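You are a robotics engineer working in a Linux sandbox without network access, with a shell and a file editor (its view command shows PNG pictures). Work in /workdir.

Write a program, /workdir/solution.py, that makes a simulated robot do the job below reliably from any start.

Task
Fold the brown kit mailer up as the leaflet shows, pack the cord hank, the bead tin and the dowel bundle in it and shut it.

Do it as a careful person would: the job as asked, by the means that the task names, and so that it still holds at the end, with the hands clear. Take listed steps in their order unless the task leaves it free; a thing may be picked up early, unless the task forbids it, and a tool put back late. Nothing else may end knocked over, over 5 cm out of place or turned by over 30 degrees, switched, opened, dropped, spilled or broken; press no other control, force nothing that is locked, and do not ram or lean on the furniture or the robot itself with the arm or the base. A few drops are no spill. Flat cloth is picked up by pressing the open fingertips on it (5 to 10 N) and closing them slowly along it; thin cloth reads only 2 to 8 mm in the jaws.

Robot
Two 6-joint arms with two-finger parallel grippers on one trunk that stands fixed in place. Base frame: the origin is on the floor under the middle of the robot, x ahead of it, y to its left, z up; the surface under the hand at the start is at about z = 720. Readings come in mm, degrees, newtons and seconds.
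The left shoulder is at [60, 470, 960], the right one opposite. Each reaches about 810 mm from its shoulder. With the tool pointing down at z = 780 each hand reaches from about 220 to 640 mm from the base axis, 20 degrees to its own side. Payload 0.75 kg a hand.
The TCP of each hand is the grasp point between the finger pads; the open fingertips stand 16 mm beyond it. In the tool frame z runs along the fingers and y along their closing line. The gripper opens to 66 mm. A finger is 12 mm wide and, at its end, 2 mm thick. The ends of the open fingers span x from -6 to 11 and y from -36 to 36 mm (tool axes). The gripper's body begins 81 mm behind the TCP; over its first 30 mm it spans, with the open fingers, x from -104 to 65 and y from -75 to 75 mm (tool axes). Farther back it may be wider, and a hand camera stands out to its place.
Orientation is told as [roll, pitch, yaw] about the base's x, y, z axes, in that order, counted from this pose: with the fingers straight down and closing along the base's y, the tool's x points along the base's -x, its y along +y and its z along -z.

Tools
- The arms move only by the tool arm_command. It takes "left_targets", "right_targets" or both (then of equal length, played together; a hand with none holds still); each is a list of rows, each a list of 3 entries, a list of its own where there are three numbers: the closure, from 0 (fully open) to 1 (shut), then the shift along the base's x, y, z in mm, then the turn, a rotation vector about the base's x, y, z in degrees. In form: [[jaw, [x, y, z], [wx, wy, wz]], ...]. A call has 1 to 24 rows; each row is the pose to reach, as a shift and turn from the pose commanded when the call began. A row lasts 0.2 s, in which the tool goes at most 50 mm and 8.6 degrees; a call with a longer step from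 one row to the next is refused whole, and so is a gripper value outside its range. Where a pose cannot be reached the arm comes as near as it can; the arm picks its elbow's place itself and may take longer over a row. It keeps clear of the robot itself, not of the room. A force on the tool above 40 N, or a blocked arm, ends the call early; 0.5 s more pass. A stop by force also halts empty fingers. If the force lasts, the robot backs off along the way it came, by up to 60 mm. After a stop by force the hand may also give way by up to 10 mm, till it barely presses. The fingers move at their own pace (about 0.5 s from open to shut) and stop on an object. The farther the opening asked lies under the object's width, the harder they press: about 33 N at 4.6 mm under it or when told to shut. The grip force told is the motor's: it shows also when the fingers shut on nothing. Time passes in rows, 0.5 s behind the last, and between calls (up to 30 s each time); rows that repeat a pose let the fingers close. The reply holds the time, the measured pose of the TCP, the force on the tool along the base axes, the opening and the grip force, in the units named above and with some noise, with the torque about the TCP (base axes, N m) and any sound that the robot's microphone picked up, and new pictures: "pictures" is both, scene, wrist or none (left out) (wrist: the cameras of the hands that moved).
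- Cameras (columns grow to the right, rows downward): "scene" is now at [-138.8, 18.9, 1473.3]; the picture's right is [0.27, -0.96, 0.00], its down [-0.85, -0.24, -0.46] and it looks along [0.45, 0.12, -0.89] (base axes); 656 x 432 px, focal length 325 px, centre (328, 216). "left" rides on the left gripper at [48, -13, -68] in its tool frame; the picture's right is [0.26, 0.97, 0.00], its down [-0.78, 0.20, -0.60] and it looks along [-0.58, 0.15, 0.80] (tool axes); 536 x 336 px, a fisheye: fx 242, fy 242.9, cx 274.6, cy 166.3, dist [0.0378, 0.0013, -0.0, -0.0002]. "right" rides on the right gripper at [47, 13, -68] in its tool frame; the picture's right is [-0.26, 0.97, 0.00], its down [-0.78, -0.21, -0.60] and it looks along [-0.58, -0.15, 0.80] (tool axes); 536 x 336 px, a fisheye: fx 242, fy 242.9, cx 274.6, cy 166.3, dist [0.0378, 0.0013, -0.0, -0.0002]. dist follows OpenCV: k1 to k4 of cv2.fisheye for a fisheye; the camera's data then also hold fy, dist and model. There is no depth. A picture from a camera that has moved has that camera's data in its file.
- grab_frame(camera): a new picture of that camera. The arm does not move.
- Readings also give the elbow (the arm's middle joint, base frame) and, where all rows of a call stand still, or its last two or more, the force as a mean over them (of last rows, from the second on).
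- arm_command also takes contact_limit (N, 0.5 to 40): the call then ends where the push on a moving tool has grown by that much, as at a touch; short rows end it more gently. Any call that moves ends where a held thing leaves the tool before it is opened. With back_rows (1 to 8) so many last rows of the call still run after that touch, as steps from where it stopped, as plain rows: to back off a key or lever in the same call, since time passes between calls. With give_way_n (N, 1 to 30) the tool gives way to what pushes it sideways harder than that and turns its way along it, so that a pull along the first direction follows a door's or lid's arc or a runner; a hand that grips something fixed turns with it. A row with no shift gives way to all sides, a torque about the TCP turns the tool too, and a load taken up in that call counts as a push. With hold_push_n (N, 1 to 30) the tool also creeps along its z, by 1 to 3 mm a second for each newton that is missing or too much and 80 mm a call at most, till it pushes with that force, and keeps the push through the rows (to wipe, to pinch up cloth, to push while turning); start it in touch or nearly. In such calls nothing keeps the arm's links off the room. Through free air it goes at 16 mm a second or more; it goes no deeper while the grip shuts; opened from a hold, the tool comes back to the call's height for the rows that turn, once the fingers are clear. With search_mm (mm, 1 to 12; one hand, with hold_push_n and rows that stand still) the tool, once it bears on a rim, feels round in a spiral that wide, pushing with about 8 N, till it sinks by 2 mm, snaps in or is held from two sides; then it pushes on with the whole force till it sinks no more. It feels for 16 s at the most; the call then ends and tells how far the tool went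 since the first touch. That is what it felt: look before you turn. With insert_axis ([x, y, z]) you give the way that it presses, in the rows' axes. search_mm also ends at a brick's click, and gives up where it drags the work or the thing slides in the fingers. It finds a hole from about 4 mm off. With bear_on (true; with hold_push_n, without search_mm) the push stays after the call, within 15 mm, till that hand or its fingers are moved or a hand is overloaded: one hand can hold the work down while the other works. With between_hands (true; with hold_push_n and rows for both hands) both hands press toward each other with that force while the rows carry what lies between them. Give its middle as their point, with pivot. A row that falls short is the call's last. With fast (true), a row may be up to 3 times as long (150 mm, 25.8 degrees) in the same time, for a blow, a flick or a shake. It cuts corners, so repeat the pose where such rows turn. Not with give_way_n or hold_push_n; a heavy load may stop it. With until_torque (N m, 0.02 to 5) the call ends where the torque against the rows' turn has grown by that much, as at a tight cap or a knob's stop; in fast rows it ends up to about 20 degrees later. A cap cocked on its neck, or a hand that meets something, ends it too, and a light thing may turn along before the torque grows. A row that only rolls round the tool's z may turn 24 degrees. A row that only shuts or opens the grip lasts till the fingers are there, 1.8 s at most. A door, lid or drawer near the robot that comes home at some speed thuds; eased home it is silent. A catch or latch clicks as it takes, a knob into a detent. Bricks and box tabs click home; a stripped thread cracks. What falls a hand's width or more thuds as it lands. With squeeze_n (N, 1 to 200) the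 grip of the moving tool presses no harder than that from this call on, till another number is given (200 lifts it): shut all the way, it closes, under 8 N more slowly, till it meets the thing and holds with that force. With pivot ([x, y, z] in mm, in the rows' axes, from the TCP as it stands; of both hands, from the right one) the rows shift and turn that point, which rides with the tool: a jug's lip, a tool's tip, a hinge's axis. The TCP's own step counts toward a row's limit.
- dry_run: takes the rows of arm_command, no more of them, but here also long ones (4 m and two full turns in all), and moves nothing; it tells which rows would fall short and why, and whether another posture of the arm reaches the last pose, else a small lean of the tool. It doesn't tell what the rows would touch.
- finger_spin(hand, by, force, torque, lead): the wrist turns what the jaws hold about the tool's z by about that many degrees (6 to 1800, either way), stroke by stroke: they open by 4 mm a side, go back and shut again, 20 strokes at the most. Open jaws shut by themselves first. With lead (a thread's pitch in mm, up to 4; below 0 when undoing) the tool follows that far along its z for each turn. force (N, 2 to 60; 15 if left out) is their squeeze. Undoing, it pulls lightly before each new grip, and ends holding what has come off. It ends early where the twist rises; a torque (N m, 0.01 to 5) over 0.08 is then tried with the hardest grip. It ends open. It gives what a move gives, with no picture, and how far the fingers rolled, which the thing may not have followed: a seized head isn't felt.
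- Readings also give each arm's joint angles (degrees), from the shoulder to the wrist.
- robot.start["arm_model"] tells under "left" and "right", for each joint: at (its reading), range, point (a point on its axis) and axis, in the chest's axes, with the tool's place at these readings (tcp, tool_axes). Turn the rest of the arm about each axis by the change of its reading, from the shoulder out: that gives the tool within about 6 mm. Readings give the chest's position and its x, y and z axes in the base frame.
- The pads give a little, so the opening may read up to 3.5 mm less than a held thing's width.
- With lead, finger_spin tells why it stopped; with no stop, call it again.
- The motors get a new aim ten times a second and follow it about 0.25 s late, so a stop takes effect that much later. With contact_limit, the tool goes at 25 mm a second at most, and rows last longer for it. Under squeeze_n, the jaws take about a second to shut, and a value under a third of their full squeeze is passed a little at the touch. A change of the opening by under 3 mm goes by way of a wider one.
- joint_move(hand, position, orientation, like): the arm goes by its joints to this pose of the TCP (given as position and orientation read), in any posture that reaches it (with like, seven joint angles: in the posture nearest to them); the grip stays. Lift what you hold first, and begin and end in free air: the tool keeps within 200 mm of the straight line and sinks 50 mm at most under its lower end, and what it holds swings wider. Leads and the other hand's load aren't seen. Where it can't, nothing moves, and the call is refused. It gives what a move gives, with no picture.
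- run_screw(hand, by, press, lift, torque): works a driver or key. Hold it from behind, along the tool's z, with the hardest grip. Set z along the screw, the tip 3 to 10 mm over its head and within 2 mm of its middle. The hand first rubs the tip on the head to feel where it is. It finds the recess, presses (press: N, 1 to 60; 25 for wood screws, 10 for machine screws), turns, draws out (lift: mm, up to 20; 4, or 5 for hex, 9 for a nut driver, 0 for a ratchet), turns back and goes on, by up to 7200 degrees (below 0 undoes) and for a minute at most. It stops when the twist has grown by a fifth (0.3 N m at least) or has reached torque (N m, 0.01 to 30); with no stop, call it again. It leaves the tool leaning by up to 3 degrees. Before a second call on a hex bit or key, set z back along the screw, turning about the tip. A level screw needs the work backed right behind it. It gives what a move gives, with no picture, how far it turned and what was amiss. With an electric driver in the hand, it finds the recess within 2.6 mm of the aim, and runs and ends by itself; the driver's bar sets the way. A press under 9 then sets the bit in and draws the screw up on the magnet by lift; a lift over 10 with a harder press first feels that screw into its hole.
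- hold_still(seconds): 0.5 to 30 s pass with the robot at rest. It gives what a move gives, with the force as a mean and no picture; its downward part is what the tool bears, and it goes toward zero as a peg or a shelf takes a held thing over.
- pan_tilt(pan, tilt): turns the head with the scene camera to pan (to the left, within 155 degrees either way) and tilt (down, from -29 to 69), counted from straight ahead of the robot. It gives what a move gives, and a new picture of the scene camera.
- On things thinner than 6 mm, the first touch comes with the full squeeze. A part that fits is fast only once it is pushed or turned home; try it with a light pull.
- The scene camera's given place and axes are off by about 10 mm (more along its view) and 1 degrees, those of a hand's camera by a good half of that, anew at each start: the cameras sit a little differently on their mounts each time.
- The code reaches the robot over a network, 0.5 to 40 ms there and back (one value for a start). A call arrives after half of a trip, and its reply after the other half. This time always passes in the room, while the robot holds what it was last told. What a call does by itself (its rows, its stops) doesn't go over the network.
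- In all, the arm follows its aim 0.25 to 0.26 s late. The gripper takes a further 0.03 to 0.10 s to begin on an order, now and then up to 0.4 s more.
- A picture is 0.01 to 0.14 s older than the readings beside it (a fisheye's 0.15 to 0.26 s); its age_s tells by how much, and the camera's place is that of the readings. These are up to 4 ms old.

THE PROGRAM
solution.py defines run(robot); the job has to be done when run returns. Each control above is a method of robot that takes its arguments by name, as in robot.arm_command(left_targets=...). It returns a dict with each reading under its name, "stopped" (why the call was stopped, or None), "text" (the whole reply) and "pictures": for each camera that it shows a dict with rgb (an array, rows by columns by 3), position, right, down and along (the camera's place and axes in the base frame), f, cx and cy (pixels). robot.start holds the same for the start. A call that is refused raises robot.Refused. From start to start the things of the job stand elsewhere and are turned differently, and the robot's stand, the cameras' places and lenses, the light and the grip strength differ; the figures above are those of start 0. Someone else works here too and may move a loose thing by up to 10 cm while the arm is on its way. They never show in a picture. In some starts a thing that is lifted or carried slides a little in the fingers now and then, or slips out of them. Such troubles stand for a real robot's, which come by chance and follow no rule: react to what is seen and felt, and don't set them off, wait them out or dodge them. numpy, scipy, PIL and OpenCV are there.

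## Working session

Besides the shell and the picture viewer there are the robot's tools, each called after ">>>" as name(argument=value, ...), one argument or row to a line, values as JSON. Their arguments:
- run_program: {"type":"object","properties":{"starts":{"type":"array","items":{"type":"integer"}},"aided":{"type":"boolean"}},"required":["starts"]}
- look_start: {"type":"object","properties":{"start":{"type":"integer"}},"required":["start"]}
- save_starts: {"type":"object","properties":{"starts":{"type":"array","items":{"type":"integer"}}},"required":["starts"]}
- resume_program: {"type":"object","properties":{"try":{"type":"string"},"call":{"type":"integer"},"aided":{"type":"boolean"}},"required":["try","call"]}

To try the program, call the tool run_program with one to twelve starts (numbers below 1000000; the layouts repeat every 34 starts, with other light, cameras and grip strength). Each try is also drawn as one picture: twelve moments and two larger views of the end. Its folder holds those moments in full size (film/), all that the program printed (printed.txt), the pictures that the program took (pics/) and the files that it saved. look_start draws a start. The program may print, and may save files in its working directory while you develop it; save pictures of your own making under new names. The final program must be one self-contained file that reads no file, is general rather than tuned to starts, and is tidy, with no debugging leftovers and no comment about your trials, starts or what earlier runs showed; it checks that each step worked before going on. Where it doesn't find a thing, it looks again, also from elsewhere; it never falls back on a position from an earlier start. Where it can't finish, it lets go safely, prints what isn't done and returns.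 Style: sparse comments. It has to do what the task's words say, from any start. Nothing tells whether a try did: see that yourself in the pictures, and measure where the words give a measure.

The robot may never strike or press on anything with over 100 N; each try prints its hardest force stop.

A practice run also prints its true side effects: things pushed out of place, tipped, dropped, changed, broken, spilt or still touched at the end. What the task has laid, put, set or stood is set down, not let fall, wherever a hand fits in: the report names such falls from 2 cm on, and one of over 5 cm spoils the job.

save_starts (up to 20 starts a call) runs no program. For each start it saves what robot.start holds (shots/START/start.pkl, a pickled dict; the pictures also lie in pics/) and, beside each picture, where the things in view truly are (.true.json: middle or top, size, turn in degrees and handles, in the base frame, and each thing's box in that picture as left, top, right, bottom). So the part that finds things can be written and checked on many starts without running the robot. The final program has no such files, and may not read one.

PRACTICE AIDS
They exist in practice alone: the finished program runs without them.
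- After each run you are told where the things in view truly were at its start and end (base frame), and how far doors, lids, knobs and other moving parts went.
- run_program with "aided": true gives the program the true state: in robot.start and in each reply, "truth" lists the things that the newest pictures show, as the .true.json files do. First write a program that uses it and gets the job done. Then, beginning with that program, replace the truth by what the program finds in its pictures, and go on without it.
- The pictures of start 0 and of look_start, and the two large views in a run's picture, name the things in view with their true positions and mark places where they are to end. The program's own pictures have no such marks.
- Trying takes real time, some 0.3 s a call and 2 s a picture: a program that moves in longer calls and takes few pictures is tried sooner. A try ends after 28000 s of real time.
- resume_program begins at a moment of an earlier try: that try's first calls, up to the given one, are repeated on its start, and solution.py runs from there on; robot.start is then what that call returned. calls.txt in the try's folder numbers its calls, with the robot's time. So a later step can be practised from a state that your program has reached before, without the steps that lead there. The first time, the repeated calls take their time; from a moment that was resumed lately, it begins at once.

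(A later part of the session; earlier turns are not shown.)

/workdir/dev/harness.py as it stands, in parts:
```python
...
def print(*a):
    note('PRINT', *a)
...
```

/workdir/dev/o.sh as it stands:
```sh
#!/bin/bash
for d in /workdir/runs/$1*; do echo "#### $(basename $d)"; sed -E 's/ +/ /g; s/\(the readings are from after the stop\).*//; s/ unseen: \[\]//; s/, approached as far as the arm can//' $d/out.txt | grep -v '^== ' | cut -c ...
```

>>> run_program(
  starts=[30,0,15,4,32,23],
  aided=true,
)

```text
start 30: the program ran to its end; ended at 911 s after 409 calls; force stops 1, the hardest at 40 N; side effects: none; picture: runs/077_start30/film.png
truly, at the start (base frame, mm): brown kit mailer middle [300.0, 156.0, 721.0], turned -123.0 degrees; cord hank middle [501.0, 425.0, 730.0], turned 30.0 degrees; brown kit mailer inside top [303.0, 154.0, 723.0], turned -123.0 degrees; bead tin middle [509.0, 316.0, 730.0], turned -41.0 degrees; dowel bundle middle [479.0, -193.0, 728.0], turned 166.0 degrees; yellow cord peg middle [327.0, 467.0, 730.0], turned -90.0 degrees; green cord peg middle [492.0, 518.0, 730.0], turned -90.0 degrees; green swag cord middle [422.0, 560.0, 725.0]; brown kit mailer left inner wall middle [402.0, 313.0, 721.0], turned to 0.0 degrees (shut 90.0, open 0.0); brown kit mailer left wall top middle [384.0, 286.0, 721.0], turned to 0.0 degrees (shut 90.0, open 0.0); yellow cord peg middle [327.0, 603.0, 730.0], turned -90.0 degrees; brown kit mailer left front ear middle [294.0, 296.0, 721.0], turned to -0.0 degrees (shut 90.0, open 0.0); yellow swag cord middle [239.0, 535.0, 724.0]; brown kit mailer left outer wall middle [367.0, 259.0, 721.0], turned to -0.0 degrees (shut 90.0, open 0.0); green cord peg middle [492.0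, 602.0, 730.0], turned -90.0 degrees; brown kit mailer right back ear middle [307.0, 17.0, 721.0], turned to 0.0 degrees (shut 90.0, open 0.0)
truly, at the end (base frame, mm): brown kit mailer middle [396.0, 19.0, 721.0], turned -94.0 degrees; cord hank middle [501.0, 425.0, 730.0], turned 30.0 degrees; brown kit mailer inside top [400.0, 18.0, 723.0], turned -94.0 degrees; bead tin middle [509.0, 316.0, 730.0], turned -41.0 degrees; dowel bundle middle [512.0, -272.0, 728.0], turned -135.0 degrees; brown kit mailer right inner wall middle [388.0, -83.0, 782.0], turned to 74.7 degrees (shut 90.0, open 0.0); brown kit mailer right wall top middle [386.0, -110.0, 771.0], turned to 36.4 degrees (shut 90.0, open 0.0); brown kit mailer right lid wing middle [458.0, -89.0, 831.0], turned to -1.7 degrees (shut 90.0, open 0.0); brown kit mailer left lid wing middle [473.0, 116.0, 831.0], turned to 0.3 degrees (shut 90.0, open 0.0); brown kit mailer left front ear middle [369.0, 112.0, 752.0], turned to 88.2 degrees (shut 90.0, open 0.0); brown kit mailer right front ear middle [355.0, -70.0, 752.0], turned to 86.3 degrees (shut 90.0, open 0.0); brown kit mailer right outer wall middle [388.0, -92.0, 745.0], turned to 52.1 degrees (shut 90.0, open 0.0); brown kit mailer left back ear middle [437.0, 107.0, 752.0], turned to 87.5 degrees (shut 90.0, open 0.0); brown kit mailer right back ear middle [424.0, -75.0, 752.0], turned to 87.0 degrees (shut 90.0, open 0.0); brown kit mailer left wall top middle [407.0, 173.0, 722.0], turned to 0.7 degrees (shut 90.0, open 0.0); brown kit mailer left outer wall middle [405.0, 141.0, 722.0], turned to 0.4 degrees (shut 90.0, open 0.0)
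truly, parts that move: brown kit mailer left inner wall turns from 90 (shut) to 0 (open) degrees: 0 at the start, 0 to 0.6 on the way, 0.4 at the end; brown kit mailer left wall top turns from 90 (shut) to 0 (open) degrees: 0 at the start, -0.5 to 1.5 on the way, 0.7 at the end; brown kit mailer left front ear turns from 90 (shut) to 0 (open) degrees: -0 at the start, -14.3 to 149.1 on the way, 88.2 at the end; brown kit mailer left outer wall turns from 90 (shut) to 0 (open) degrees: -0 at the start, -0.1 to 0.9 on the way, 0.4 at the end; brown kit mailer right back ear turns from 90 (shut) to 0 (open) degrees: 0 at the start, -16.6 to 147.2 on the way, 87 at the end; brown kit mailer left back ear turns from 90 (shut) to 0 (open) degrees: 0 at the start, -16.6 to 147.2 on the way, 87.5 at the end; brown kit mailer front wall turns from 90 (shut) to 0 (open) degrees: 0 at the start, 0 to 143.2 on the way, 82.7 at the end; brown kit mailer back wall turns from 90 (shut) to 0 (open) degrees: -0 at the start, -0 to 93.5 on the way, 81.6 at the end

start 0: the program ran to its end; ended at 1194 s after 533 calls; force stops 0; side effects: none; picture: runs/077_start0/film.png
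truly, at the start (base frame, mm): brown kit mailer middle [267.0, 48.0, 721.0], turned -91.0 degrees; cord hank middle [363.0, 245.0, 730.0], turned 143.0 degrees; brown kit mailer inside top [271.0, 48.0, 723.0], turned -91.0 degrees; bead tin middle [518.0, 270.0, 730.0], turned -143.0 degrees; dowel bundle middle [355.0, -247.0, 728.0], turned 6.0 degrees; brown kit mailer right lid wing middle [430.0, -59.0, 721.0], turned to 0.0 degrees (shut 90.0, open 0.0); brown kit mailer right back ear middle [347.0, -68.0, 721.0], turned to 0.0 degrees (shut 90.0, open 0.0); brown kit mailer right wall top middle [264.0, -107.0, 721.0], turned to 0.0 degrees (shut 90.0, open 0.0); brown kit mailer right inner wall middle [263.0, -139.0, 721.0], turned to 0.0 degrees (shut 90.0, open 0.0); brown kit mailer right outer wall middle [265.0, -75.0, 721.0], turned to -0.0 degrees (shut 90.0, open 0.0); brown kit mailer lid middle [432.0, 44.0, 721.0], turned to -0.0 degrees (shut 90.0, open 0.0); brown kit mailer back wall middle [351.0, 46.0, 721.0], turned to -0.0 degrees (shut 90.0, open 0.0); brown kit mailer tuck flap middle [510.0, 43.0, 721.0], turned to -0.0 degrees (shut 90.0, open 0.0); yellow cord peg middle [327.0, 367.0, 730.0], turned -90.0 degrees; brown kit mailer right front ear middle [183.0, -64.0, 721.0], turned to -0.0 degrees (shut 90.0, open 0.0); brown kit mailer left inner wall middle [271.0, 234.0, 721.0], turned to 0.0 degrees (shut 90.0, open 0.0)
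truly, at the end (base frame, mm): brown kit mailer middle [336.0, -1.0, 721.0], turned -60.0 degrees; cord hank middle [359.0, 20.0, 733.0], turned 121.0 degrees; brown kit mailer inside top [340.0, 1.0, 723.0], turned -60.0 degrees; bead tin middle [381.0, -41.0, 733.0], turned -159.0 degrees; dowel bundle middle [323.0, -14.0, 731.0], turned 120.0 degrees; brown kit mailer left lid wing middle [327.0, 113.0, 832.0], turned to 5.3 degrees (shut 90.0, open 0.0); brown kit mailer right lid wing middle [432.0, -65.0, 833.0], turned to -1.8 degrees (shut 90.0, open 0.0); brown kit mailer left inner wall middle [287.0, 86.0, 779.0], turned to 63.6 degrees (shut 90.0, open 0.0); brown kit mailer left wall top middle [273.0, 111.0, 770.0], turned to 53.9 degrees (shut 90.0, open 0.0); brown kit mailer right wall top middle [381.0, -79.0, 779.0], turned to 94.8 degrees (shut 90.0, open 0.0); brown kit mailer left front ear middle [263.0, 63.0, 751.0], turned to 86.7 degrees (shut 90.0, open 0.0); brown kit mailer tuck flap middle [356.0, 11.0, 889.0], turned to 75.1 degrees (shut 90.0, open 0.0); brown kit mailer right front ear middle [353.0, -95.0, 751.0], turned to 89.5 degrees (shut 90.0, open 0.0); brown kit mailer right outer wall middle [383.0, -82.0, 751.0], turned to 89.5 degrees (shut 90.0, open 0.0); brown kit mailer left outer wall middle [281.0, 96.0, 744.0], turned to 50.8 degrees (shut 90.0, open 0.0); brown kit mailer right inner wall middle [379.0, -76.0, 750.0], turned to 84.5 degrees (shut 90.0, open 0.0)
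truly, parts that move: brown kit mailer right lid wing turns from 90 (shut) to 0 (open) degrees: 0 at the start, -14.3 to 36.7 on the way, -1.8 at the end; brown kit mailer right back ear turns from 90 (shut) to 0 (open) degrees: 0 at the start, -19.3 to 146.9 on the way, 89.5 at the end; brown kit mailer right wall top turns from 90 (shut) to 0 (open) degrees: 0 at the start, -0.5 to 97.8 on the way, 94.8 at the end; brown kit mailer right inner wall turns from 90 (shut) to 0 (open) degrees: 0 at the start, 0 to 109.6 on the way, 84.5 at the end; brown kit mailer right outer wall turns from 90 (shut) to 0 (open) degrees: -0 at the start, -7.9 to 90.7 on the way, 89.5 at the end; brown kit mailer lid turns from 90 (shut) to 0 (open) degrees: -0 at the start, -1.8 to 8.4 on the way, 1.4 at the end; brown kit mailer back wall turns from 90 (shut) to 0 (open) degrees: -0 at the start, -0 to 97.3 on the way, 91.3 at the end; brown kit mailer tuck flap turns from 90 (shut) to 0 (open) degrees: -0 at the start, -0 to 136 on the way, 75.1 at the end

start 15: the program ran to its end; ended at 900 s after 408 calls; force stops 1, the hardest at 40 N; side effects: none; picture: runs/077_start15/film.png
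truly, at the start (base frame, mm): brown kit mailer middle [263.0, -130.0, 721.0], turned -108.0 degrees; cord hank middle [404.0, 172.0, 730.0], turned -134.0 degrees; brown kit mailer inside top [267.0, -131.0, 723.0], turned -108.0 degrees; bead tin middle [480.0, 22.0, 730.0], turned 38.0 degrees; dowel bundle middle [415.0, -389.0, 728.0], turned 65.0 degrees; brown kit mailer right lid wing middle [390.0, -278.0, 721.0], turned to 0.0 degrees (shut 90.0, open 0.0); brown kit mailer left wall top middle [310.0, 18.0, 721.0], turned to 0.0 degrees (shut 90.0, open 0.0); brown kit mailer left inner wall middle [320.0, 48.0, 721.0], turned to 0.0 degrees (shut 90.0, open 0.0); brown kit mailer left outer wall middle [300.0, -13.0, 721.0], turned to -0.0 degrees (shut 90.0, open 0.0); brown kit mailer tuck flap middle [494.0, -203.0, 721.0], turned to -0.0 degrees (shut 90.0, open 0.0); brown kit mailer left front ear middle [220.0, 3.0, 721.0], turned to -0.0 degrees (shut 90.0, open 0.0); brown kit mailer lid middle [420.0, -179.0, 721.0], turned to -0.0 degrees (shut 90.0, open 0.0); brown kit mailer left back ear middle [375.0, -46.0, 721.0], turned to 0.0 degrees (shut 90.0, open 0.0); brown kit mailer right back ear middle [307.0, -263.0, 721.0], turned to 0.0 degrees (shut 90.0, open 0.0); brown kit mailer front wall middle [184.0, -105.0, 721.0], turned to 0.0 degrees (shut 90.0, open 0.0); brown kit mailer back wall middle [343.0, -155.0, 721.0], turned to -0.0 degrees (shut 90.0, open 0.0)
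truly, at the end (base frame, mm): brown kit mailer middle [390.0, -20.0, 721.0], turned -93.0 degrees; cord hank middle [525.0, 234.0, 730.0], turned -89.0 degrees; brown kit mailer inside top [394.0, -20.0, 723.0], turned -93.0 degrees; bead tin middle [544.0, 343.0, 730.0], turned 39.0 degrees; dowel bundle middle [415.0, -389.0, 728.0], turned 65.0 degrees; brown kit mailer right inner wall middle [385.0, -121.0, 782.0], turned to 76.9 degrees (shut 90.0, open 0.0); brown kit mailer right wall top middle [384.0, -148.0, 771.0], turned to 35.1 degrees (shut 90.0, open 0.0); brown kit mailer right lid wing middle [457.0, -127.0, 831.0], turned to -2.2 degrees (shut 90.0, open 0.0); brown kit mailer left lid wing middle [467.0, 80.0, 831.0], turned to 0.3 degrees (shut 90.0, open 0.0); brown kit mailer left front ear middle [361.0, 72.0, 752.0], turned to 89.9 degrees (shut 90.0, open 0.0); brown kit mailer right front ear middle [351.0, -109.0, 752.0], turned to 88.1 degrees (shut 90.0, open 0.0); brown kit mailer right outer wall middle [385.0, -131.0, 745.0], turned to 52.7 degrees (shut 90.0, open 0.0); brown kit mailer right back ear middle [420.0, -113.0, 752.0], turned to 87.3 degrees (shut 90.0, open 0.0); brown kit mailer left back ear middle [430.0, 69.0, 752.0], turned to 86.9 degrees (shut 90.0, open 0.0); brown kit mailer left wall top middle [399.0, 135.0, 722.0], turned to 0.7 degrees (shut 90.0, open 0.0); brown kit mailer left outer wall middle [397.0, 103.0, 722.0], turned to 0.6 degrees (shut 90.0, open 0.0)
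truly, parts that move: brown kit mailer right lid wing turns from 90 (shut) to 0 (open) degrees: 0 at the start, -18.4 to 41.3 on the way, -2.2 at the end; brown kit mailer left wall top turns from 90 (shut) to 0 (open) degrees: 0 at the start, -0.8 to 1.6 on the way, 0.7 at the end; brown kit mailer left inner wall turns from 90 (shut) to 0 (open) degrees: 0 at the start, 0 to 1.2 on the way, 0.8 at the end; brown kit mailer left outer wall turns from 90 (shut) to 0 (open) degrees: -0 at the start, -0.8 to 1.9 on the way, 0.6 at the end; brown kit mailer tuck flap turns from 90 (shut) to 0 (open) degrees: -0 at the start, -0 to 0.2 on the way, 0.1 at the end; brown kit mailer left front ear turns from 90 (shut) to 0 (open) degrees: -0 at the start, -15.4 to 151.3 on the way, 89.9 at the end; brown kit mailer lid turns from 90 (shut) to 0 (open) degrees: -0 at the start, -0 to 8.2 on the way, 0.4 at the end; brown kit mailer left back ear turns from 90 (shut) to 0 (open) degrees: 0 at the start, -18.7 to 146.1 on the way, 86.9 at the end

start 4: the program ran to its end; ended at 1082 s after 497 calls; force stops 0; side effects: none; picture: runs/077_start4/film.png
truly, at the start (base frame, mm): brown kit mailer middle [348.0, -2.0, 721.0], turned -82.0 degrees; cord hank middle [635.0, 168.0, 730.0], turned 73.0 degrees; brown kit mailer inside top [352.0, -1.0, 723.0], turned -82.0 degrees; bead tin middle [604.0, 278.0, 730.0], turned 96.0 degrees; dowel bundle middle [568.0, -299.0, 728.0], turned 166.0 degrees; brown kit mailer left inner wall middle [320.0, 183.0, 721.0], turned to 0.0 degrees (shut 90.0, open 0.0); yellow cord peg middle [427.0, 317.0, 730.0], turned -90.0 degrees; brown kit mailer left wall top middle [325.0, 152.0, 721.0], turned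 to 0.0 degrees (shut 90.0, open 0.0); brown kit mailer left back ear middle [412.0, 123.0, 721.0], turned to 0.0 degrees (shut 90.0, open 0.0); brown kit mailer left outer wall middle [330.0, 120.0, 721.0], turned to -0.0 degrees (shut 90.0, open 0.0); brown kit mailer right front ear middle [284.0, -126.0, 721.0], turned to -0.0 degrees (shut 90.0, open 0.0); brown kit mailer right outer wall middle [366.0, -123.0, 721.0], turned to -0.0 degrees (shut 90.0, open 0.0); brown kit mailer right wall top middle [371.0, -155.0, 721.0], turned to 0.0 degrees (shut 90.0, open 0.0); brown kit mailer right inner wall middle [375.0, -186.0, 721.0], turned to 0.0 degrees (shut 90.0, open 0.0); brown kit mailer left lid wing middle [496.0, 125.0, 721.0], turned to 0.0 degrees (shut 90.0, open 0.0); yellow swag cord middle [339.0, 385.0, 724.0]
truly, at the end (base frame, mm): brown kit mailer middle [380.0, -8.0, 721.0], turned -83.0 degrees; cord hank middle [408.0, 17.0, 733.0], turned 97.0 degrees; brown kit mailer inside top [384.0, -8.0, 723.0], turned -83.0 degrees; bead tin middle [406.0, -48.0, 733.0], turned 30.0 degrees; dowel bundle middle [365.0, -10.0, 731.0], turned -84.0 degrees; brown kit mailer left lid wing middle [404.0, 74.0, 833.0], turned to 97.4 degrees (shut 90.0, open 0.0); brown kit mailer left wall top middle [370.0, 81.0, 780.0], turned to 87.8 degrees (shut 90.0, open 0.0); brown kit mailer right lid wing middle [447.0, -104.0, 833.0], turned to -2.1 degrees (shut 90.0, open 0.0); brown kit mailer right wall top middle [390.0, -98.0, 779.0], turned to 92.6 degrees (shut 90.0, open 0.0); brown kit mailer left front ear middle [337.0, 78.0, 751.0], turned to 89.4 degrees (shut 90.0, open 0.0); brown kit mailer right front ear middle [358.0, -102.0, 751.0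], turned to 89.5 degrees (shut 90.0, open 0.0); brown kit mailer tuck flap middle [411.0, -5.0, 891.0], turned to 75.7 degrees (shut 90.0, open 0.0); brown kit mailer left outer wall middle [369.0, 85.0, 751.0], turned to 89.5 degrees (shut 90.0, open 0.0); brown kit mailer left inner wall middle [370.0, 78.0, 751.0], turned to 91.5 degrees (shut 90.0, open 0.0); brown kit mailer right outer wall middle [391.0, -101.0, 751.0], turned to 89.5 degrees (shut 90.0, open 0.0); brown kit mailer right inner wall middle [390.0, -94.0, 751.0], turned to 86.7 degrees (shut 90.0, open 0.0)
truly, parts that move: brown kit mailer left inner wall turns from 90 (shut) to 0 (open) degrees: 0 at the start, -0.1 to 109.2 on the way, 91.5 at the end; brown kit mailer left wall top turns from 90 (shut) to 0 (open) degrees: 0 at the start, -1.2 to 91.6 on the way, 87.8 at the end; brown kit mailer left back ear turns from 90 (shut) to 0 (open) degrees: 0 at the start, -20 to 145.2 on the way, 89.5 at the end; brown kit mailer left outer wall turns from 90 (shut) to 0 (open) degrees: -0 at the start, -0.9 to 90.8 on the way, 89.5 at the end; brown kit mailer right front ear turns from 90 (shut) to 0 (open) degrees: -0 at the start, -16.7 to 152.2 on the way, 89.5 at the end; brown kit mailer right outer wall turns from 90 (shut) to 0 (open) degrees: -0 at the start, -0.3 to 90.7 on the way, 89.5 at the end; brown kit mailer right wall top turns from 90 (shut) to 0 (open) degrees: 0 at the start, -0.6 to 95.6 on the way, 92.6 at the end; brown kit mailer right inner wall turns from 90 (shut) to 0 (open) degrees: 0 at the start, 0 to 110.5 on the way, 86.7 at the end

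start 32: the program ran to its end; ended at 309 s after 142 calls; force stops 0; side effects: none; picture: runs/077_start32/film.png
truly, at the start (base frame, mm): brown kit mailer middle [333.0, -71.0, 721.0], turned -61.0 degrees; cord hank middle [580.0, 199.0, 730.0], turned -103.0 degrees; brown kit mailer inside top [336.0, -69.0, 723.0], turned -61.0 degrees; bead tin middle [309.0, 169.0, 730.0], turned 80.0 degrees; dowel bundle middle [518.0, -376.0, 728.0], turned -107.0 degrees; brown kit mailer left lid wing middle [426.0, 100.0, 721.0], turned to 0.0 degrees (shut 90.0, open 0.0); brown kit mailer left back ear middle [348.0, 68.0, 721.0], turned to 0.0 degrees (shut 90.0, open 0.0); yellow cord peg middle [377.0, 267.0, 730.0], turned -90.0 degrees; brown kit mailer right outer wall middle [393.0, -178.0, 721.0], turned to -0.0 degrees (shut 90.0, open 0.0); brown kit mailer right wall top middle [409.0, -206.0, 721.0], turned to 0.0 degrees (shut 90.0, open 0.0); brown kit mailer right front ear middle [318.0, -210.0, 721.0], turned to -0.0 degrees (shut 90.0, open 0.0); brown kit mailer right inner wall middle [425.0, -234.0, 721.0], turned to 0.0 degrees (shut 90.0, open 0.0); brown kit mailer left inner wall middle [241.0, 91.0, 721.0], turned to 0.0 degrees (shut 90.0, open 0.0); brown kit mailer left wall top middle [257.0, 63.0, 721.0], turned to 0.0 degrees (shut 90.0, open 0.0); brown kit mailer left outer wall middle [273.0, 35.0, 721.0], turned to -0.0 degrees (shut 90.0, open 0.0); brown kit mailer right back ear middle [460.0, -130.0, 721.0], turned to 0.0 degrees (shut 90.0, open 0.0)
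truly, at the end (base frame, mm): brown kit mailer middle [344.0, -39.0, 721.0], turned -81.0 degrees; cord hank middle [522.0, 233.0, 730.0], turned -88.0 degrees; brown kit mailer inside top [348.0, -39.0, 723.0], turned -81.0 degrees; bead tin middle [302.0, 314.0, 730.0], turned 81.0 degrees; dowel bundle middle [518.0, -376.0, 728.0], turned -107.0 degrees; brown kit mailer right front ear middle [280.0, -164.0, 722.0], turned to 0.0 degrees (shut 90.0, open 0.0); brown kit mailer left front ear middle [247.0, 61.0, 722.0], turned to 0.1 degrees (shut 90.0, open 0.0); brown kit mailer left wall top middle [321.0, 114.0, 722.0], turned to 0.5 degrees (shut 90.0, open 0.0); brown kit mailer right wall top middle [367.0, -193.0, 722.0], turned to 0.6 degrees (shut 90.0, open 0.0); brown kit mailer right outer wall middle [362.0, -161.0, 722.0], turned to 0.0 degrees (shut 90.0, open 0.0); brown kit mailer left outer wall middle [326.0, 82.0, 722.0], turned to 0.1 degrees (shut 90.0, open 0.0); brown kit mailer left inner wall middle [317.0, 145.0, 722.0], turned to -0.0 degrees (shut 90.0, open 0.0); brown kit mailer right inner wall middle [372.0, -224.0, 722.0], turned to 0.3 degrees (shut 90.0, open 0.0); brown kit mailer front wall middle [262.0, -52.0, 722.0], turned to 0.2 degrees (shut 90.0, open 0.0); brown kit mailer left back ear middle [408.0, 85.0, 722.0], turned to 0.1 degrees (shut 90.0, open 0.0); brown kit mailer right back ear middle [442.0, -140.0, 722.0], turned to 0.1 degrees (shut 90.0, open 0.0)
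truly, parts that move: brown kit mailer left lid wing turns from 90 (shut) to 0 (open) degrees: 0 at the start, 0 to 0.3 on the way, 0.3 at the end; brown kit mailer left back ear turns from 90 (shut) to 0 (open) degrees: 0 at the start, 0 to 0.1 on the way, 0.1 at the end; brown kit mailer right outer wall turns from 90 (shut) to 0 (open) degrees: -0 at the start, -0.1 to -0 on the way, 0 at the end; brown kit mailer right wall top turns from 90 (shut) to 0 (open) degrees: 0 at the start, -0.4 to 0.7 on the way, 0.6 at the end; brown kit mailer right front ear turns from 90 (shut) to 0 (open) degrees: -0 at the start, -0 to -0 on the way, 0 at the end; brown kit mailer right inner wall turns from 90 (shut) to 0 (open) degrees: 0 at the start, 0 to 0.5 on the way, 0.3 at the end; brown kit mailer left inner wall turns from 90 (shut) to 0 (open) degrees: 0 at the start, 0 to 0 on the way, -0 at the end; brown kit mailer left wall top turns from 90 (shut) to 0 (open) degrees: 0 at the start, 0 to 0.5 on the way, 0.5 at the end

start 23: the program ran to its end; ended at 1170 s after 521 calls; force stops 1, the hardest at 40 N; side effects: none; picture: runs/077_start23/film.png
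truly, at the start (base frame, mm): brown kit mailer middle [282.0, 138.0, 721.0], turned -102.0 degrees; cord hank middle [528.0, 389.0, 730.0], turned 69.0 degrees; brown kit mailer inside top [286.0, 138.0, 723.0], turned -102.0 degrees; bead tin middle [433.0, 296.0, 730.0], turned -180.0 degrees; dowel bundle middle [438.0, -190.0, 728.0], turned 140.0 degrees; brown kit mailer right back ear middle [338.0, 11.0, 721.0], turned to 0.0 degrees (shut 90.0, open 0.0); brown kit mailer right lid wing middle [422.0, 4.0, 721.0], turned to 0.0 degrees (shut 90.0, open 0.0); brown kit mailer right outer wall middle [256.0, 19.0, 721.0], turned to -0.0 degrees (shut 90.0, open 0.0); brown kit mailer right wall top middle [250.0, -13.0, 721.0], turned to 0.0 degrees (shut 90.0, open 0.0); brown kit mailer right inner wall middle [243.0, -44.0, 721.0], turned to 0.0 degrees (shut 90.0, open 0.0); brown kit mailer back wall middle [363.0, 121.0, 721.0], turned to -0.0 degrees (shut 90.0, open 0.0); yellow cord peg middle [327.0, 467.0, 730.0], turned -90.0 degrees; brown kit mailer lid middle [443.0, 105.0, 721.0], turned to -0.0 degrees (shut 90.0, open 0.0); brown kit mailer right front ear middle [178.0, 44.0, 721.0], turned to -0.0 degrees (shut 90.0, open 0.0); brown kit mailer left inner wall middle [320.0, 321.0, 721.0], turned to 0.0 degrees (shut 90.0, open 0.0); brown kit mailer tuck flap middle [519.0, 89.0, 721.0], turned to -0.0 degrees (shut 90.0, open 0.0)
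truly, at the end (base frame, mm): brown kit mailer middle [374.0, 22.0, 721.0], turned -84.0 degrees; cord hank middle [400.0, 64.0, 733.0], turned -84.0 degrees; brown kit mailer inside top [378.0, 22.0, 723.0], turned -84.0 degrees; bead tin middle [399.0, -1.0, 733.0], turned 123.0 degrees; dowel bundle middle [356.0, 26.0, 731.0], turned -84.0 degrees; brown kit mailer left lid wing middle [387.0, 104.0, 828.0], turned to 94.1 degrees (shut 90.0, open 0.0); brown kit mailer right lid wing middle [404.0, -56.0, 828.0], turned to 94.7 degrees (shut 90.0, open 0.0); brown kit mailer right wall top middle [387.0, -105.0, 771.0], turned to 43.1 degrees (shut 90.0, open 0.0); brown kit mailer right inner wall middle [384.0, -77.0, 778.0], turned to 76.6 degrees (shut 90.0, open 0.0); brown kit mailer left wall top middle [364.0, 112.0, 779.0], turned to 93.7 degrees (shut 90.0, open 0.0); brown kit mailer tuck flap middle [381.0, 23.0, 884.0], turned to 75.8 degrees (shut 90.0, open 0.0); brown kit mailer right front ear middle [351.0, -72.0, 750.0], turned to 86.3 degrees (shut 90.0, open 0.0); brown kit mailer left front ear middle [333.0, 108.0, 750.0], turned to 89.5 degrees (shut 90.0, open 0.0); brown kit mailer left outer wall middle [364.0, 115.0, 751.0], turned to 89.5 degrees (shut 90.0, open 0.0); brown kit mailer right outer wall middle [385.0, -89.0, 745.0], turned to 52.9 degrees (shut 90.0, open 0.0); brown kit mailer left inner wall middle [365.0, 108.0, 751.0], turned to 85.6 degrees (shut 90.0, open 0.0)
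truly, parts that move: brown kit mailer right back ear turns from 90 (shut) to 0 (open) degrees: 0 at the start, -19.8 to 142.8 on the way, 87.6 at the end; brown kit mailer right lid wing turns from 90 (shut) to 0 (open) degrees: 0 at the start, -14.2 to 161.7 on the way, 94.7 at the end; brown kit mailer right outer wall turns from 90 (shut) to 0 (open) degrees: -0 at the start, -9.2 to 90.5 on the way, 52.9 at the end; brown kit mailer right wall top turns from 90 (shut) to 0 (open) degrees: 0 at the start, -0.4 to 96 on the way, 43.1 at the end; brown kit mailer right inner wall turns from 90 (shut) to 0 (open) degrees: 0 at the start, 0 to 107.3 on the way, 76.6 at the end; brown kit mailer back wall turns from 90 (shut) to 0 (open) degrees: -0 at the start, -0 to 97.1 on the way, 91.3 at the end; brown kit mailer lid turns from 90 (shut) to 0 (open) degrees: -0 at the start, -5.2 to 23.3 on the way, 9.6 at the end; brown kit mailer right front ear turns from 90 (shut) to 0 (open) degrees: -0 at the start, -20.8 to 149.5 on the way, 86.3 at the end
```

```bash
cd /workdir; dev/o.sh 077 150 | grep -v -E 'held thing left|click|place |calibrated|pegs' | sed -E 's/ true \[([0-9]+)\.?[0-9]* +(-?[0-9]+)\.?[0-9]* +(-?[0-9]+)\.?[0-9]* *\]/ [\1 \2 \3]/' | tr '\n' ';' | sed 's/####/\n####/g'
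```

```text
#### 077_start0; 49 [301 24 -0]; 74 [303 23 -0] B=34 Lid=8 rW=15; 84 [399 21 -0];100 [399 21 -0] B=84 Lid=5 lBE=-8 rBE=-8 rW=-2 unseen: ['B'];121 [401 23 1] F=49 Lid=0 rFE=20;137 [403 23 2] F=80 lFE=-1 rFE=8;152 [406 24 3] F=87 lFE=-9 rFE=-3;174 [406 24 3] F=83 B=73 rFE=91 rBE=88;194 [405 23 3] F=84 B=74 lFE=88 lBE=86;209 [405 23 3] F=87 B=86;226 [406 24 3] rO=0 rT=-0 rI=16;240 [406 24 3] rO=49 rT=53 rI=17;264 [404 24 2] rFE=89 rO=52 rT=56 rI=37;288 [401 24 0] rO=52 rT=56 rI=38;311 [398 23 -1] rO=52 rT=56 rI=39;333 [395 22 -3] rO=90 rT=81 rI=98;339 [391 -7 -1] rO=90 rT=94 rI=85;356 [392 -8 -2] lO=0 lT=2 lI=17;370 [392 -8 -2] lBE=90 lO=49 lT=50 lI=19;393 [389 -7 -0] lBE=86 lO=51 lT=55 lI=38;416 [386 -6 1] lBE=90 lO=90 lT=70 lI=109;422 [386 -8 1] lO=90 lT=70 lI=108;436 [385 -11 2];449 [385 -11 2];461 [383 -11 1];472 [399 18 -3] lFE=87 lBE=86 lO=52 lT=53 lI=64;487 [400 17 -4] B=85 Lid=0 Tk=76;499 [386 15 3] B=91 Lid=1 lW=5;511 [363 8 17] B=91 Lid=1 lW=6;523 [344 -0 29] B=91 Lid=1 lW=5;533 [344 -1 29] B=91 Lid=1 lW=5;GAVE UP could not fold the left wing;
#### 077_start15; 51 [307 -40 1]; 75 [309 -42 1] B=34 Lid=8 rW=18; 85 [399 -32 1];101 [400 -31 1] B=84 Lid=6 lBE=-7 rBE=-7 rW=-3 unseen: ['B'];124 [399 -29 1] F=48 Lid=0 rFE=23;139 [401 -29 2] F=86 lFE=-2 rFE=-3;161 [401 -28 2] F=83 B=74 rFE=91 rBE=88;181 [401 -28 2] F=82 B=79 lFE=90 lBE=87;196 [401 -28 2] F=86 B=86;213 [401 -28 2] rO=0 rT=-0 rI=24;227 [401 -27 2] rO=46 rT=1 rI=48;251 [395 -29 -0] rFE=88 rO=52 rT=33 rI=77; !! 258 ['roll_over:1098', 'roll_side:1117', 'roll:1451'] ['stopped in row 3 (left hand): the force on the tool passed its limit at 40 N ;PRINT roll the right wall: stopped in row 3 (left hand): the force on the tool passed its limit at 40 N ;263 [397 -27 0] rFE=91 rO=52 rT=33 rI=76;287 [396 -25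 -0] rO=52 rT=34 rI=77;311 [396 -24 -0] rO=52 rT=34 rI=77;335 [393 -25 -1] rO=52 rT=35 rI=77;359 [394 -25 -2] rO=52 rT=35 rI=77;384 [394 -24 -1] rO=53 rT=35 rI=77;408 [393 -24 -2] rO=53 rT=35 rI=77;GAVE UP could not roll the right wall;
#### 077_start23; 50 [307 27 -0]; 75 [308 26 -0] B=34 Lid=8 rW=14; 85 [398 21 0];101 [398 22 0] B=84 Lid=5 lBE=-8 rBE=-8 rW=-2 unseen: ['B'];123 [399 23 1] F=48 Lid=1 rFE=22;139 [400 24 2] F=80 lFE=-1 rFE=8;154 [402 24 2] F=87 lFE=-8 rFE=-3;176 [402 24 2] F=83 B=76 rFE=89 rBE=85;198 [402 25 2] F=83 B=80 lFE=90 lBE=87;213 [403 24 2] F=87 B=86;231 [403 25 2] rO=0 rT=4 rI=15;245 [403 26 2] rO=49 rT=51 rI=16;269 [399 23 0] rO=51 rT=55 rI=38;292 [396 22 -1] rBE=90 rO=90 rT=70 rI=107;298 [396 23 -1] rO=90 rT=70 rI=107;314 [396 22 -2] lO=0 lT=-0 lI=14;328 [396 22 -2] lO=49 lT=51 lI=16;351 [392 24 0] lO=52 lT=56 lI=37;374 [390 24 1] lO=52 lT=57 lI=58;394 [390 24 1] lO=90 lT=80 lI=99;400 [390 24 1] lO=90 lT=86 lI=94;413 [389 20 2];428 [389 20 2];441 [386 20 1] rFE=87 rBE=85 rO=52 rT=53 rI=63;455 [387 20 1] B=86 Lid=-1 Tk=76 rFE=89;467 [384 20 2] B=86 Lid=-1 lW=94;479 [385 20 2] B=85 Lid=-1 lT=95 lI=85 rW=88;491 [385 24 2] B=85 Lid=-1 rW=95; !! 505 ['shut:1200', 'close:1474', 'shut_lid:1475'] ['stopped in row 2 (left hand): the force on the tool passed its limit at 40 N ;PRINT shut the lid: stopped in row 2 (left hand): the force on the tool passed its limit at 40 N ;509 [374 24 6] B=91 Lid=10 Tk=76 rFE=86 rBE=88 rT=43 rI=77;513 [374 24 6] Lid=10 Tk=76;517 [374 24 6] Lid=10 Tk=76;521 [374 24 6] Lid=10 Tk=76;GAVE UP could not shut the lid;
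#### 077_start30; 43 [302 44 -5]; 53 [308 23 -0]; 79 [307 24 0] B=33 Lid=8 rW=14; 89 [398 18 -0];105 [397 18 -0] B=84 Lid=6 lBE=-5 rBE=-5 rW=-2;129 [400 21 1] F=47 Lid=1 rFE=20;144 [403 23 2] F=86 lFE=-0 rFE=-2;164 [404 22 2] F=82 B=78 rFE=86 rBE=88;185 [403 21 2] F=82 B=80 lFE=88 lBE=88;201 [404 22 2] F=86 B=85; !! 210 ['pry:882', 'pry_side:1053', 'roll_side:1117'] ['stopped in row 4 (left hand): the force on the tool passed its limit at 40 N ;PRINT roll the right wall: stopped in row 4 (left hand): the force on the tool passed its limit at 40 N ;215 [403 24 2] rO=0 rT=0 rI=0;232 [404 23 2] rO=0 rT=1 rI=23;246 [404 23 2] rO=37 rT=4 rI=57;270 [401 21 0] rO=52 rT=34 rI=75;294 [399 22 -0] rO=52 rT=35 rI=75;317 [397 21 -1] rO=52 rT=36 rI=75;340 [397 20 -2] rO=52 rT=36 rI=75;363 [396 19 -3] rO=52 rT=36 rI=75;386 [396 18 -3] rO=52 rT=36 rI=75;409 [395 19 -3] rO=52 rT=36 rI=75;GAVE UP could not roll the right wall;
#### 077_start32; 50 [347 -41 5];PRINT lift the lid: a flap slid off the right fingertip; 63 [348 -42 6] B=-0 Lid=0 rW=2;PRINT lift the lid: a flap slid off the right fingertip; 77 [349 -43 6] B=-0 Lid=0 rW=32; 90 [349 -43 6] B=0 Lid=8 rW=42 unseen: ['Lid'];103 [349 -43 6] B=0 Lid=8 rW=44 unseen: ['Lid'];116 [349 -43 6] B=0 Lid=8 rW=44 unseen: ['Lid'];129 [349 -43 6] B=0 Lid=8 rW=45 unseen: ['Lid'];142 [349 -43 7] B=0 Lid=8 rW=46 unseen: ['Lid'];GAVE UP could not lift the lid;
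#### 077_start4;PRINT move the bead tin out of the way: the bead tin is not in the fingers; 38 [351 1 8]; 59 [348 -0 1]; 85 [350 -2 1] B=34 Lid=8 rW=17; 95 [399 2 0];111 [399 3 0] B=84 Lid=5 lBE=-8 rBE=-8 rW=-2 unseen: ['B'];134 [401 5 1] F=47 Lid=1 rFE=21;150 [403 5 2] F=86 lFE=-1 rFE=-2;173 [403 6 2] F=82 B=73 rFE=91 rBE=85;195 [403 5 2] F=82 B=74 lFE=88 lBE=87;210 [403 6 2] F=86 B=86;226 [403 6 2] rO=0 rT=0 rI=17;240 [404 6 2] rO=49 rT=48 rI=19;264 [402 6 2] rFE=88 rO=52 rT=55 rI=38;287 [398 5 -0] rO=52 rT=56 rI=40;310 [397 4 -1] rO=52 rT=54 rI=61;327 [396 4 -1] rBE=89 rO=90 rT=81 rI=98;333 [396 4 -1] rO=90 rT=88 rI=91;351 [397 4 -2] lO=0 lT=1 lI=17;365 [397 4 -2] lO=49 lT=49 lI=19;384 [396 6 -0] lBE=89 lO=90 lT=81 lI=98;391 [396 6 -0] lO=90 lT=88 lI=91;404 [395 3 -0];417 [395 3 -0];430 [394 3 -0];444 [396 0 -1] B=84 Lid=0 Tk=76;457 [383 -2 6] B=91 Lid=2 lW=5;469 [383 -4 6] B=91 Lid=-1 lW=88;481 [383 -4 6] B=90 Lid=-1 lW=97;485 [383 -4 6] B=90 Lid=-1 rW=-2 unseen: ['B'];489 [383 -4 6] B=90 Lid=-1 rW=-2 unseen: ['B'];493 [383 -4 6] B=90 Lid=-1 rW=-2 unseen: ['B'];497 [383 -4 6] B=90 Lid=-1 rW=-2 unseen: ['B'];GAVE UP could not fold the right wing;
```

```bash
cd /workdir; f(){ python3 dev/lg.py $1 $2 $3 "$4" | grep -v -E 'travel|look_down|hold:' | sed -E 's/ 721 / /; s/stopped in row ([0-9]+).*held thing.*/LEFT\1/; s/:[0-9]+//' | cut -c1-150; echo; }; f 077_start15 219 223 'rO|rT|rI|F|B'; f 077_start0 232 236 'rO|rT|rI|F|B';  f 077_start0 246 260 'rO|rT|rI'; f 077_start0 319 336 'rO|rT|rI'; f 077_start0 400 419 'lO|lT|lI'
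```

```text
219 crease_side R(1 -180 28.9)e(1 -0 -0)f(2 -0 -5)g60 box 398 -24 2/0 B=85 F=86 rI=24
220 crease_side R(2 -113 99.9)e(2 -0 1)f(1 -3 -6)g60 box 398 -24 2/0 B=85 F=86 rI=62 rO=42 rT=13
221 crease_side R(-3 -49 88.0)e(-3 4 4)f(-9 -3 17)g58 box 398 -23 2/0 B=85 F=86 rI=89 rO=90 rT=12
222 crease_side L(-1 38 3.1)e(-1 0 0)f(5 -8 19)g0 R(-3 -48 88.0)e(-3 4 4)f(-9 -2 17)g58 box 398 -23 2/0 B=85 F=86 rI=89 rO=90 rT=12
223 crease_side R(1 -149 95.7)e(1 -1 -1)f(1 1 2)g60 box 398 -23 2/0 B=85 F=86 rI=48 rO=47 rT=2

232 crease_side R(0 -180 29.6)e(0 -0 0)f(-1 -1 -6)g60 box 398 25 4/0 B=86 F=87 rI=16 rO=1 rT=1
233 crease_side R(-0 -112 99.2)e(-0 1 0)f(0 -2 -5)g60 box 398 25 4/0 B=86 F=87 rI=25 rO=60 rT=7
234 crease_side R(-2 -56 82.2)e(-2 -3 -2)f(-13 -11 15)g59 box 398 25 4/0 B=86 F=87 rI=17 rO=91 rT=96
235 crease_side L(1 38 3.0)e(1 0 -0)f(-0 1 25)g0 R(-1 -56 82.1)e(-1 -3 -2)f(-12 -10 15)g59 box 398 25 4/0 B=86 F=87 rI=17 rO=90 rT=97
236 crease_side R(1 -149 96.8)e(1 -1 0)f(1 1 2)g60 box 398 25 4/0 B=86 F=87 rI=17 rO=49 rT=53

246 roll_over R(-6 -81 71.3)e(-2 -2 -2)f(-11 -12 6)g60 box 398 25 4/0 rI=17 rO=90 rT=53
247 roll_over R(-2 -77 48.4)e(2 -1 3)f(6 1 -4)g41 box 398 25 4/0 rI=24 rO=90 rT=81
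248 roll_over R(2 -87 36.3)e(6 -2 1)f(5 6 1)g19 box 398 26 4/0 rI=59 rO=90 rT=98 LEFT4
249 roll_over L(-0 38 3.1)e(-0 -0 0)f(0 -2 23)g0 R(-4 -85 36.8)e(-0 -0 1)f(-3 -5 1)g26 box 398 26 4/0 rI=49 rO=89 rT=96
250 roll_over R(-8 -89 40.3)e(-4 -0 -2)f(-5 -7 -4)g15 box 397 26 3/0 rI=64 rO=89 rT=97
251 roll_over R(-10 -90 41.4)e(-6 0 -4)f(-4 -4 -7)g15 box 396 25 722 3/0 rI=65 rO=89 rT=96
252 roll_over R(-9 -90 40.3)e(-5 -0 -0)f(1 3 16)g15 box 396 25 3/0 rI=65 rO=89 rT=96
253 roll_over R(-9 -90 40.2)e(-5 -0 1)f(1 3 24)g15 box 396 25 3/0 rI=65 rO=89 rT=96
254 roll_over R(-9 -91 40.2)e(-5 -0 1)f(-1 -0 27)g15 box 396 25 3/0 rI=65 rO=89 rT=96
255 roll_over R(-9 -91 40.0)e(-5 -0 1)f(2 4 31)g15 box 396 25 3/0 rI=65 rO=89 rT=96
256 roll_over R(-9 -91 40.0)e(-5 -0 1)f(2 3 33)g15 box 396 25 3/0 rI=65 rO=89 rT=96
257 roll_over R(-9 -91 40.0)e(-5 -0 1)f(1 2 33)g15 box 396 25 3/0 rI=65 rO=89 rT=96
258 roll_over R(-9 -91 40.0)e(-5 -0 1)f(2 3 33)g15 box 396 25 3/0 rI=65 rO=89 rT=96
259 roll_over R(-10 -87 46.5)e(-1 3 7)f(4 6 -5)g34 box 396 25 3/0 rI=49 rO=85 rT=80
260 roll_over R(-7 -90 88.2)e(-3 -0 3)f(-0 1 -6)g34 box 396 25 3/0 rI=37 rO=52 rT=56

319 roll_over R(-0 -87 36.9)e(4 -2 2)f(-2 -6 2)g22 box 390 24 -1/0 rI=59 rO=89 rT=92
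320 roll_over R(-5 -91 38.4)e(-1 -2 -4)f(-5 -9 -4)g15 box 388 23 722 -2/0 rI=72 rO=89 rT=91
321 roll_over R(-4 -92 41.0)e(-0 -2 -4)f(2 3 -10)g10 box 387 23 -3/0 rI=105 rO=90 rT=70
322 roll_over R(-4 -93 40.5)e(0 -2 1)f(1 2 21)g9 box 387 23 -3/0 rI=110 rO=90 rT=69
323 roll_over R(-4 -93 39.8)e(0 -3 0)f(1 -0 24)g9 box 387 23 -3/0 rI=109 rO=90 rT=69
324 roll_over R(-4 -93 38.6)e(0 -3 -0)f(2 1 26)g9 box 387 23 -3/0 rI=109 rO=90 rT=69
325 roll_over R(-5 -93 36.1)e(-1 -3 -2)f(-1 -4 26)g9 box 387 23 -3/0 rI=109 rO=90 rT=69
326 roll_over R(-5 -93 32.1)e(-1 -2 -3)f(3 3 28)g9 box 387 23 -3/0 rI=110 rO=90 rT=69
327 roll_over R(-5 -93 27.2)e(-1 -3 -4)f(3 3 25)g9 box 387 23 -3/0 rI=100 rO=90 rT=81 heard: click, click
328 roll_over R(-4 -92 27.5)e(1 1 0)f(1 0 -6)g34 box 387 23 -3/0 rI=98 rO=90 rT=81
329 roll_over R(-4 -90 85.6)e(-0 1 1)f(-0 1 -6)g34 box 387 23 -3/0 rI=98 rO=90 rT=81
330 unpin L(2 49 87.8)e(0 1 -0)f(4 -6 -6)g0 box 387 23 -3/0 rI=98 rO=90 rT=81
335 seat_side R(-1 -86 73.5)e(-1 1 2)f(1 2 3)g0 box 387 23 -3/0 rI=98 rO=90 rT=81
336 seat_side R(-12 -103 33.5)e(-12 -16 -29)f(1 2 3)g0 box 384 -7 -2/0 rI=85 rO=90 rT=94

400 roll_over L(-2 76 47.7)e(2 -0 2)f(5 -5 -5)g40 box 381 -7 0/0 lI=42 lO=90 lT=67
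401 roll_over L(-1 85 37.2)e(3 -0 2)f(-4 7 4)g22 box 381 -7 0/0 lI=60 lO=90 lT=92
402 roll_over L(-5 88 38.0)e(-1 -1 -4)f(-2 6 -4)g16 box 379 -7 722 1/0 lI=68 lO=89 lT=94
403 roll_over L(-5 91 40.7)e(-1 0 -4)f(3 -4 -11)g10 box 378 -6 2/0 lI=102 lO=89 lT=71
404 roll_over L(-5 90 40.8)e(-1 -0 1)f(-1 -1 21)g10 box 378 -6 2/0 lI=106 lO=90 lT=69
405 roll_over L(-5 90 40.3)e(-1 0 1)f(1 -1 24)g10 box 378 -6 2/0 lI=105 lO=90 lT=70
406 roll_over L(-5 91 39.1)e(-1 1 -0)f(1 -1 25)g10 box 378 -6 2/0 lI=106 lO=90 lT=70
407 roll_over L(-5 91 36.6)e(-1 0 -1)f(2 -3 27)g10 box 378 -6 2/0 lI=106 lO=90 lT=70
408 roll_over L(-5 91 33.8)e(-1 0 -2)f(-0 2 28)g10 box 378 -6 2/0 lI=106 lO=90 lT=70
409 roll_over L(-6 91 30.8)e(-2 0 -2)f(0 -0 28)g10 box 378 -6 2/0 lI=107 lO=90 lT=70
410 roll_over L(-6 91 26.4)e(-2 0 -3)f(0 0 27)g10 box 378 -6 2/0 lI=108 lO=90 lT=70
411 roll_over L(-5 89 26.8)e(1 -2 0)f(1 -1 -7)g34 box 378 -6 2/0 lI=109 lO=90 lT=70
412 roll_over L(-3 90 85.1)e(1 -1 0)f(1 -1 -6)g34 box 378 -6 2/0 lI=109 lO=90 lT=70
413 unpin R(1 -48 87.5)e(0 0 -0)f(7 8 -6)g0 box 378 -6 2/0 lI=109 lO=90 lT=70
418 seat_side L(-0 87 72.1)e(-0 0 0)f(1 -1 4)g0 box 378 -6 2/0 lI=109 lO=90 lT=70
419 seat_side L(-1 88 63.9)e(-1 1 1)f(-1 1 32)g0 box 378 -6 2/0 lI=109 lO=90 lT=70
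```

```bash
cd /workdir; f(){ python3 dev/lg.py $1 $2 $3 "$4" | grep -v -E 'travel|look_down|hold:' | sed -E 's/ 721 / /; s/stopped in row ([0-9]+).*held thing.*/LEFT\1/; s/:[0-9]+//' | cut -c1-150; echo; }; f 077_start15 202 210 'rO|rT|rI'; f 077_start23 219 228 'rO|rT|rI'; python3 - <<'EOF'
import glob,pickle
for d in sorted(glob.glob('/workdir/runs/07[5-7]*')):
    L=pickle.load(open(d+'/log.pkl','rb')); cur=None; out=[]
    for e in L:
        w=' '.join(e['where'])
        if 'pry_side' in w and 'pry:' in w:
            h=[k for k,v in e['tips'].items() if v[4]][0]
            t=e['truth'].get('brown kit mailer %s inner wall'%h)
            if t: cur=(cur or [])+[t['now']]
        elif cur: out.append('%.0f>%.0f'%(max(cur),cur[-1])); cur=None
    print(d[-11:],out)
EOF
f 077_start32 77 88 'B|Lid|rW'
```

```text
202 pry R(1 -195 1.9)e(1 0 -1)f(5 3 9)g56 box 398 -24 2/0
203 pry R(2 -188 2.2)e(2 -4 0)f(-10 -17 9)g58 box 398 -24 2/0
204 pry R(2 -188 2.3)e(0 0 0)f(-3 -11 2)g58 box 398 -24 2/0
205 pry R(4 -185 20.3)e(3 -0 -1)f(-1 -11 -5)g58 box 398 -24 2/0 rI=9 rT=8
206 pry R(4 -177 38.1)e(3 -0 1)f(-2 -10 -2)g57 box 398 -24 2/0 rI=22 rT=15
207 pry R(4 -162 52.4)e(3 1 1)f(-2 -6 -0)g57 box 398 -24 2/0 rI=47 rT=12
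208 pry R(4 -155 55.2)e(3 -2 -2)f(-9 -9 6)g57 box 398 -23 2/0 rI=57 rT=10
209 pry R(4 -165 65.3)e(2 1 0)f(9 6 -6)g56 box 398 -23 2/0 rI=24
210 unpin L(-0 47 88.3)e(-0 -1 0)f(7 -9 -5)g0 box 398 -24 2/0 rI=24

219 pry R(-1 -196 10.6)e(-1 -1 -1)f(4 2 2)g56 box 403 22 2/0
220 pry R(-3 -198 2.5)e(-3 -3 -0)f(-7 -5 15)g56 box 403 22 2/0
221 pry R(-3 -185 2.5)e(-3 -1 -0)f(-13 -17 8)g58 box 403 23 2/0
222 pry R(-3 -185 2.5)e(0 -0 -0)f(8 -3 -3)g58 box 403 23 2/0
223 pry R(-1 -181 22.4)e(2 1 2)f(0 -9 -5)g57 box 403 23 2/0 rI=10 rT=10
224 pry R(-3 -170 39.6)e(1 3 1)f(1 -6 -4)g57 box 403 23 2/0 rI=27 rT=17
225 pry R(-7 -155 46.8)e(-3 2 -5)f(-8 -9 3)g56 box 403 23 2/0 rI=36 rO=6 rT=17
226 pry R(-6 -153 47.3)e(-3 -1 -8)f(-8 -9 2)g56 box 403 23 2/0 rI=36 rO=9 rT=17
227 pry R(-4 -167 62.2)e(-0 -1 -1)f(6 5 -4)g56 box 403 23 2/0 rI=15 rT=4
228 unpin L(1 49 87.0)e(1 1 -1)f(6 -8 -6)g0 box 403 23 2/0 rI=15 rT=4

/075_start0 ['44>19']
075_start11 ['39>17']
075_start30 ['49>21']
/075_start7 ['49>20']
/076_start0 ['41>17', '40>16']
076_start11 ['36>14', '38>15']
076_start30 ['50>22']
/076_start7 ['49>21', '46>19']
/077_start0 ['39>16', '40>17']
077_start15 ['57>24']
077_start23 ['36>15', '36>14']
077_start30 ['0>0', '52>23']
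077_start32 []
/077_start4 ['41>17', '42>17']
82 raise_walls R(172 -126 30.8)e(-2 1 -0)f(-10 -2 5)g60 box 344 -39 8/0 rW=32
83 raise_walls R(174 -98 28.2)e(0 0 0)f(-11 -3 5)g60 box 344 -39 8/0 rW=32
84 raise_walls R(43 -72 106.5)e(1 -0 0)f(9 4 -5)g60 box 344 -39 8/0 rW=42
85 raise_walls L(-5 20 4.0)e(-0 0 1)f(0 -1 25)g0 R(43 -73 106.4)e(0 -1 -0)f(7 3 -6)g60 box 344 -39 8/0 rW=42
86 raise_walls R(126 -152 69.5)e(2 -0 0)f(10 2 -8)g60 box 344 -39 8/0 rW=42
87 unpin L(-5 35 31.2)e(-0 -0 0)f(5 -9 -6)g0 box 344 -39 722 8/0 rW=42
```

```bash
cd /workdir; python3 - <<'EOF'
import glob,pickle,numpy as np
for d in sorted(glob.glob('/workdir/runs/07[67]*')):
    L=pickle.load(open(d+'/log.pkl','rb')); cur=[]
    for e in L:
        w=' '.join(e['where'])
        if 'raise_walls' in w and w.startswith('pry:') and 'lift_front' not in w:
            p,aim,f,g,_=e['tips']['right']; t=e['truth'].get('brown kit mailer right lid wing'); l=e['truth'].get('brown kit mailer lid')
            cur.append('(%.0f %.0f %.0f)%s'%(p[0],-p[1]+27.8-82,p[2]-2.9,'%.0f'%t['now'] if t and t['now']>.5 else '')+('L%.0f'%l['now'] if l and l['now']>1 else ''))
        elif cur and 'pry' not in w: print(d[-11:],' '.join(cur)); cur=[]
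EOF
```

```text
/076_start0 (172 62 -1) (170 47 -1) (170 47 -1) (171 45 13)17 (171 40 26)33
076_start11 (175 60 -2) (170 46 -1) (170 46 -1) (172 44 13)16 (172 40 24)30
076_start30 (175 60 -0) (172 48 -0) (172 47 -0) (176 44 17)20 (159 22 28)10
/076_start7 (175 61 -2) (170 47 -2) (171 47 -2) (171 46 11)15 (171 41 23)31 (171 37 29)40
/077_start0 (176 60 -1) (175 51 -1) (175 51 -1) (176 48 15)18 (176 41 29)37
077_start15 (174 60 -1) (174 52 -1) (175 53 -1) (176 50 15)18 (176 41 32)41
077_start23 (175 59 -1) (175 51 -1) (175 51 -1) (177 47 16)19 (176 42 27)34
077_start30 (175 60 -1) (171 47 -0) (171 47 -0) (172 45 11)14 (172 42 19)24 (172 40 24)30 (172 38 28)35
077_start32 (174 59 -0) (173 48 -1) (173 48 -1) (168 28 19)2
077_start32 (173 60 -1)2 (172 48 -1)2 (172 48 -1)2 (174 44 17)23 (161 17 27)67
/077_start4 (175 59 -1) (174 49 -0) (174 49 -0) (175 47 15)18 (175 43 24)30 (175 38 31)40
```

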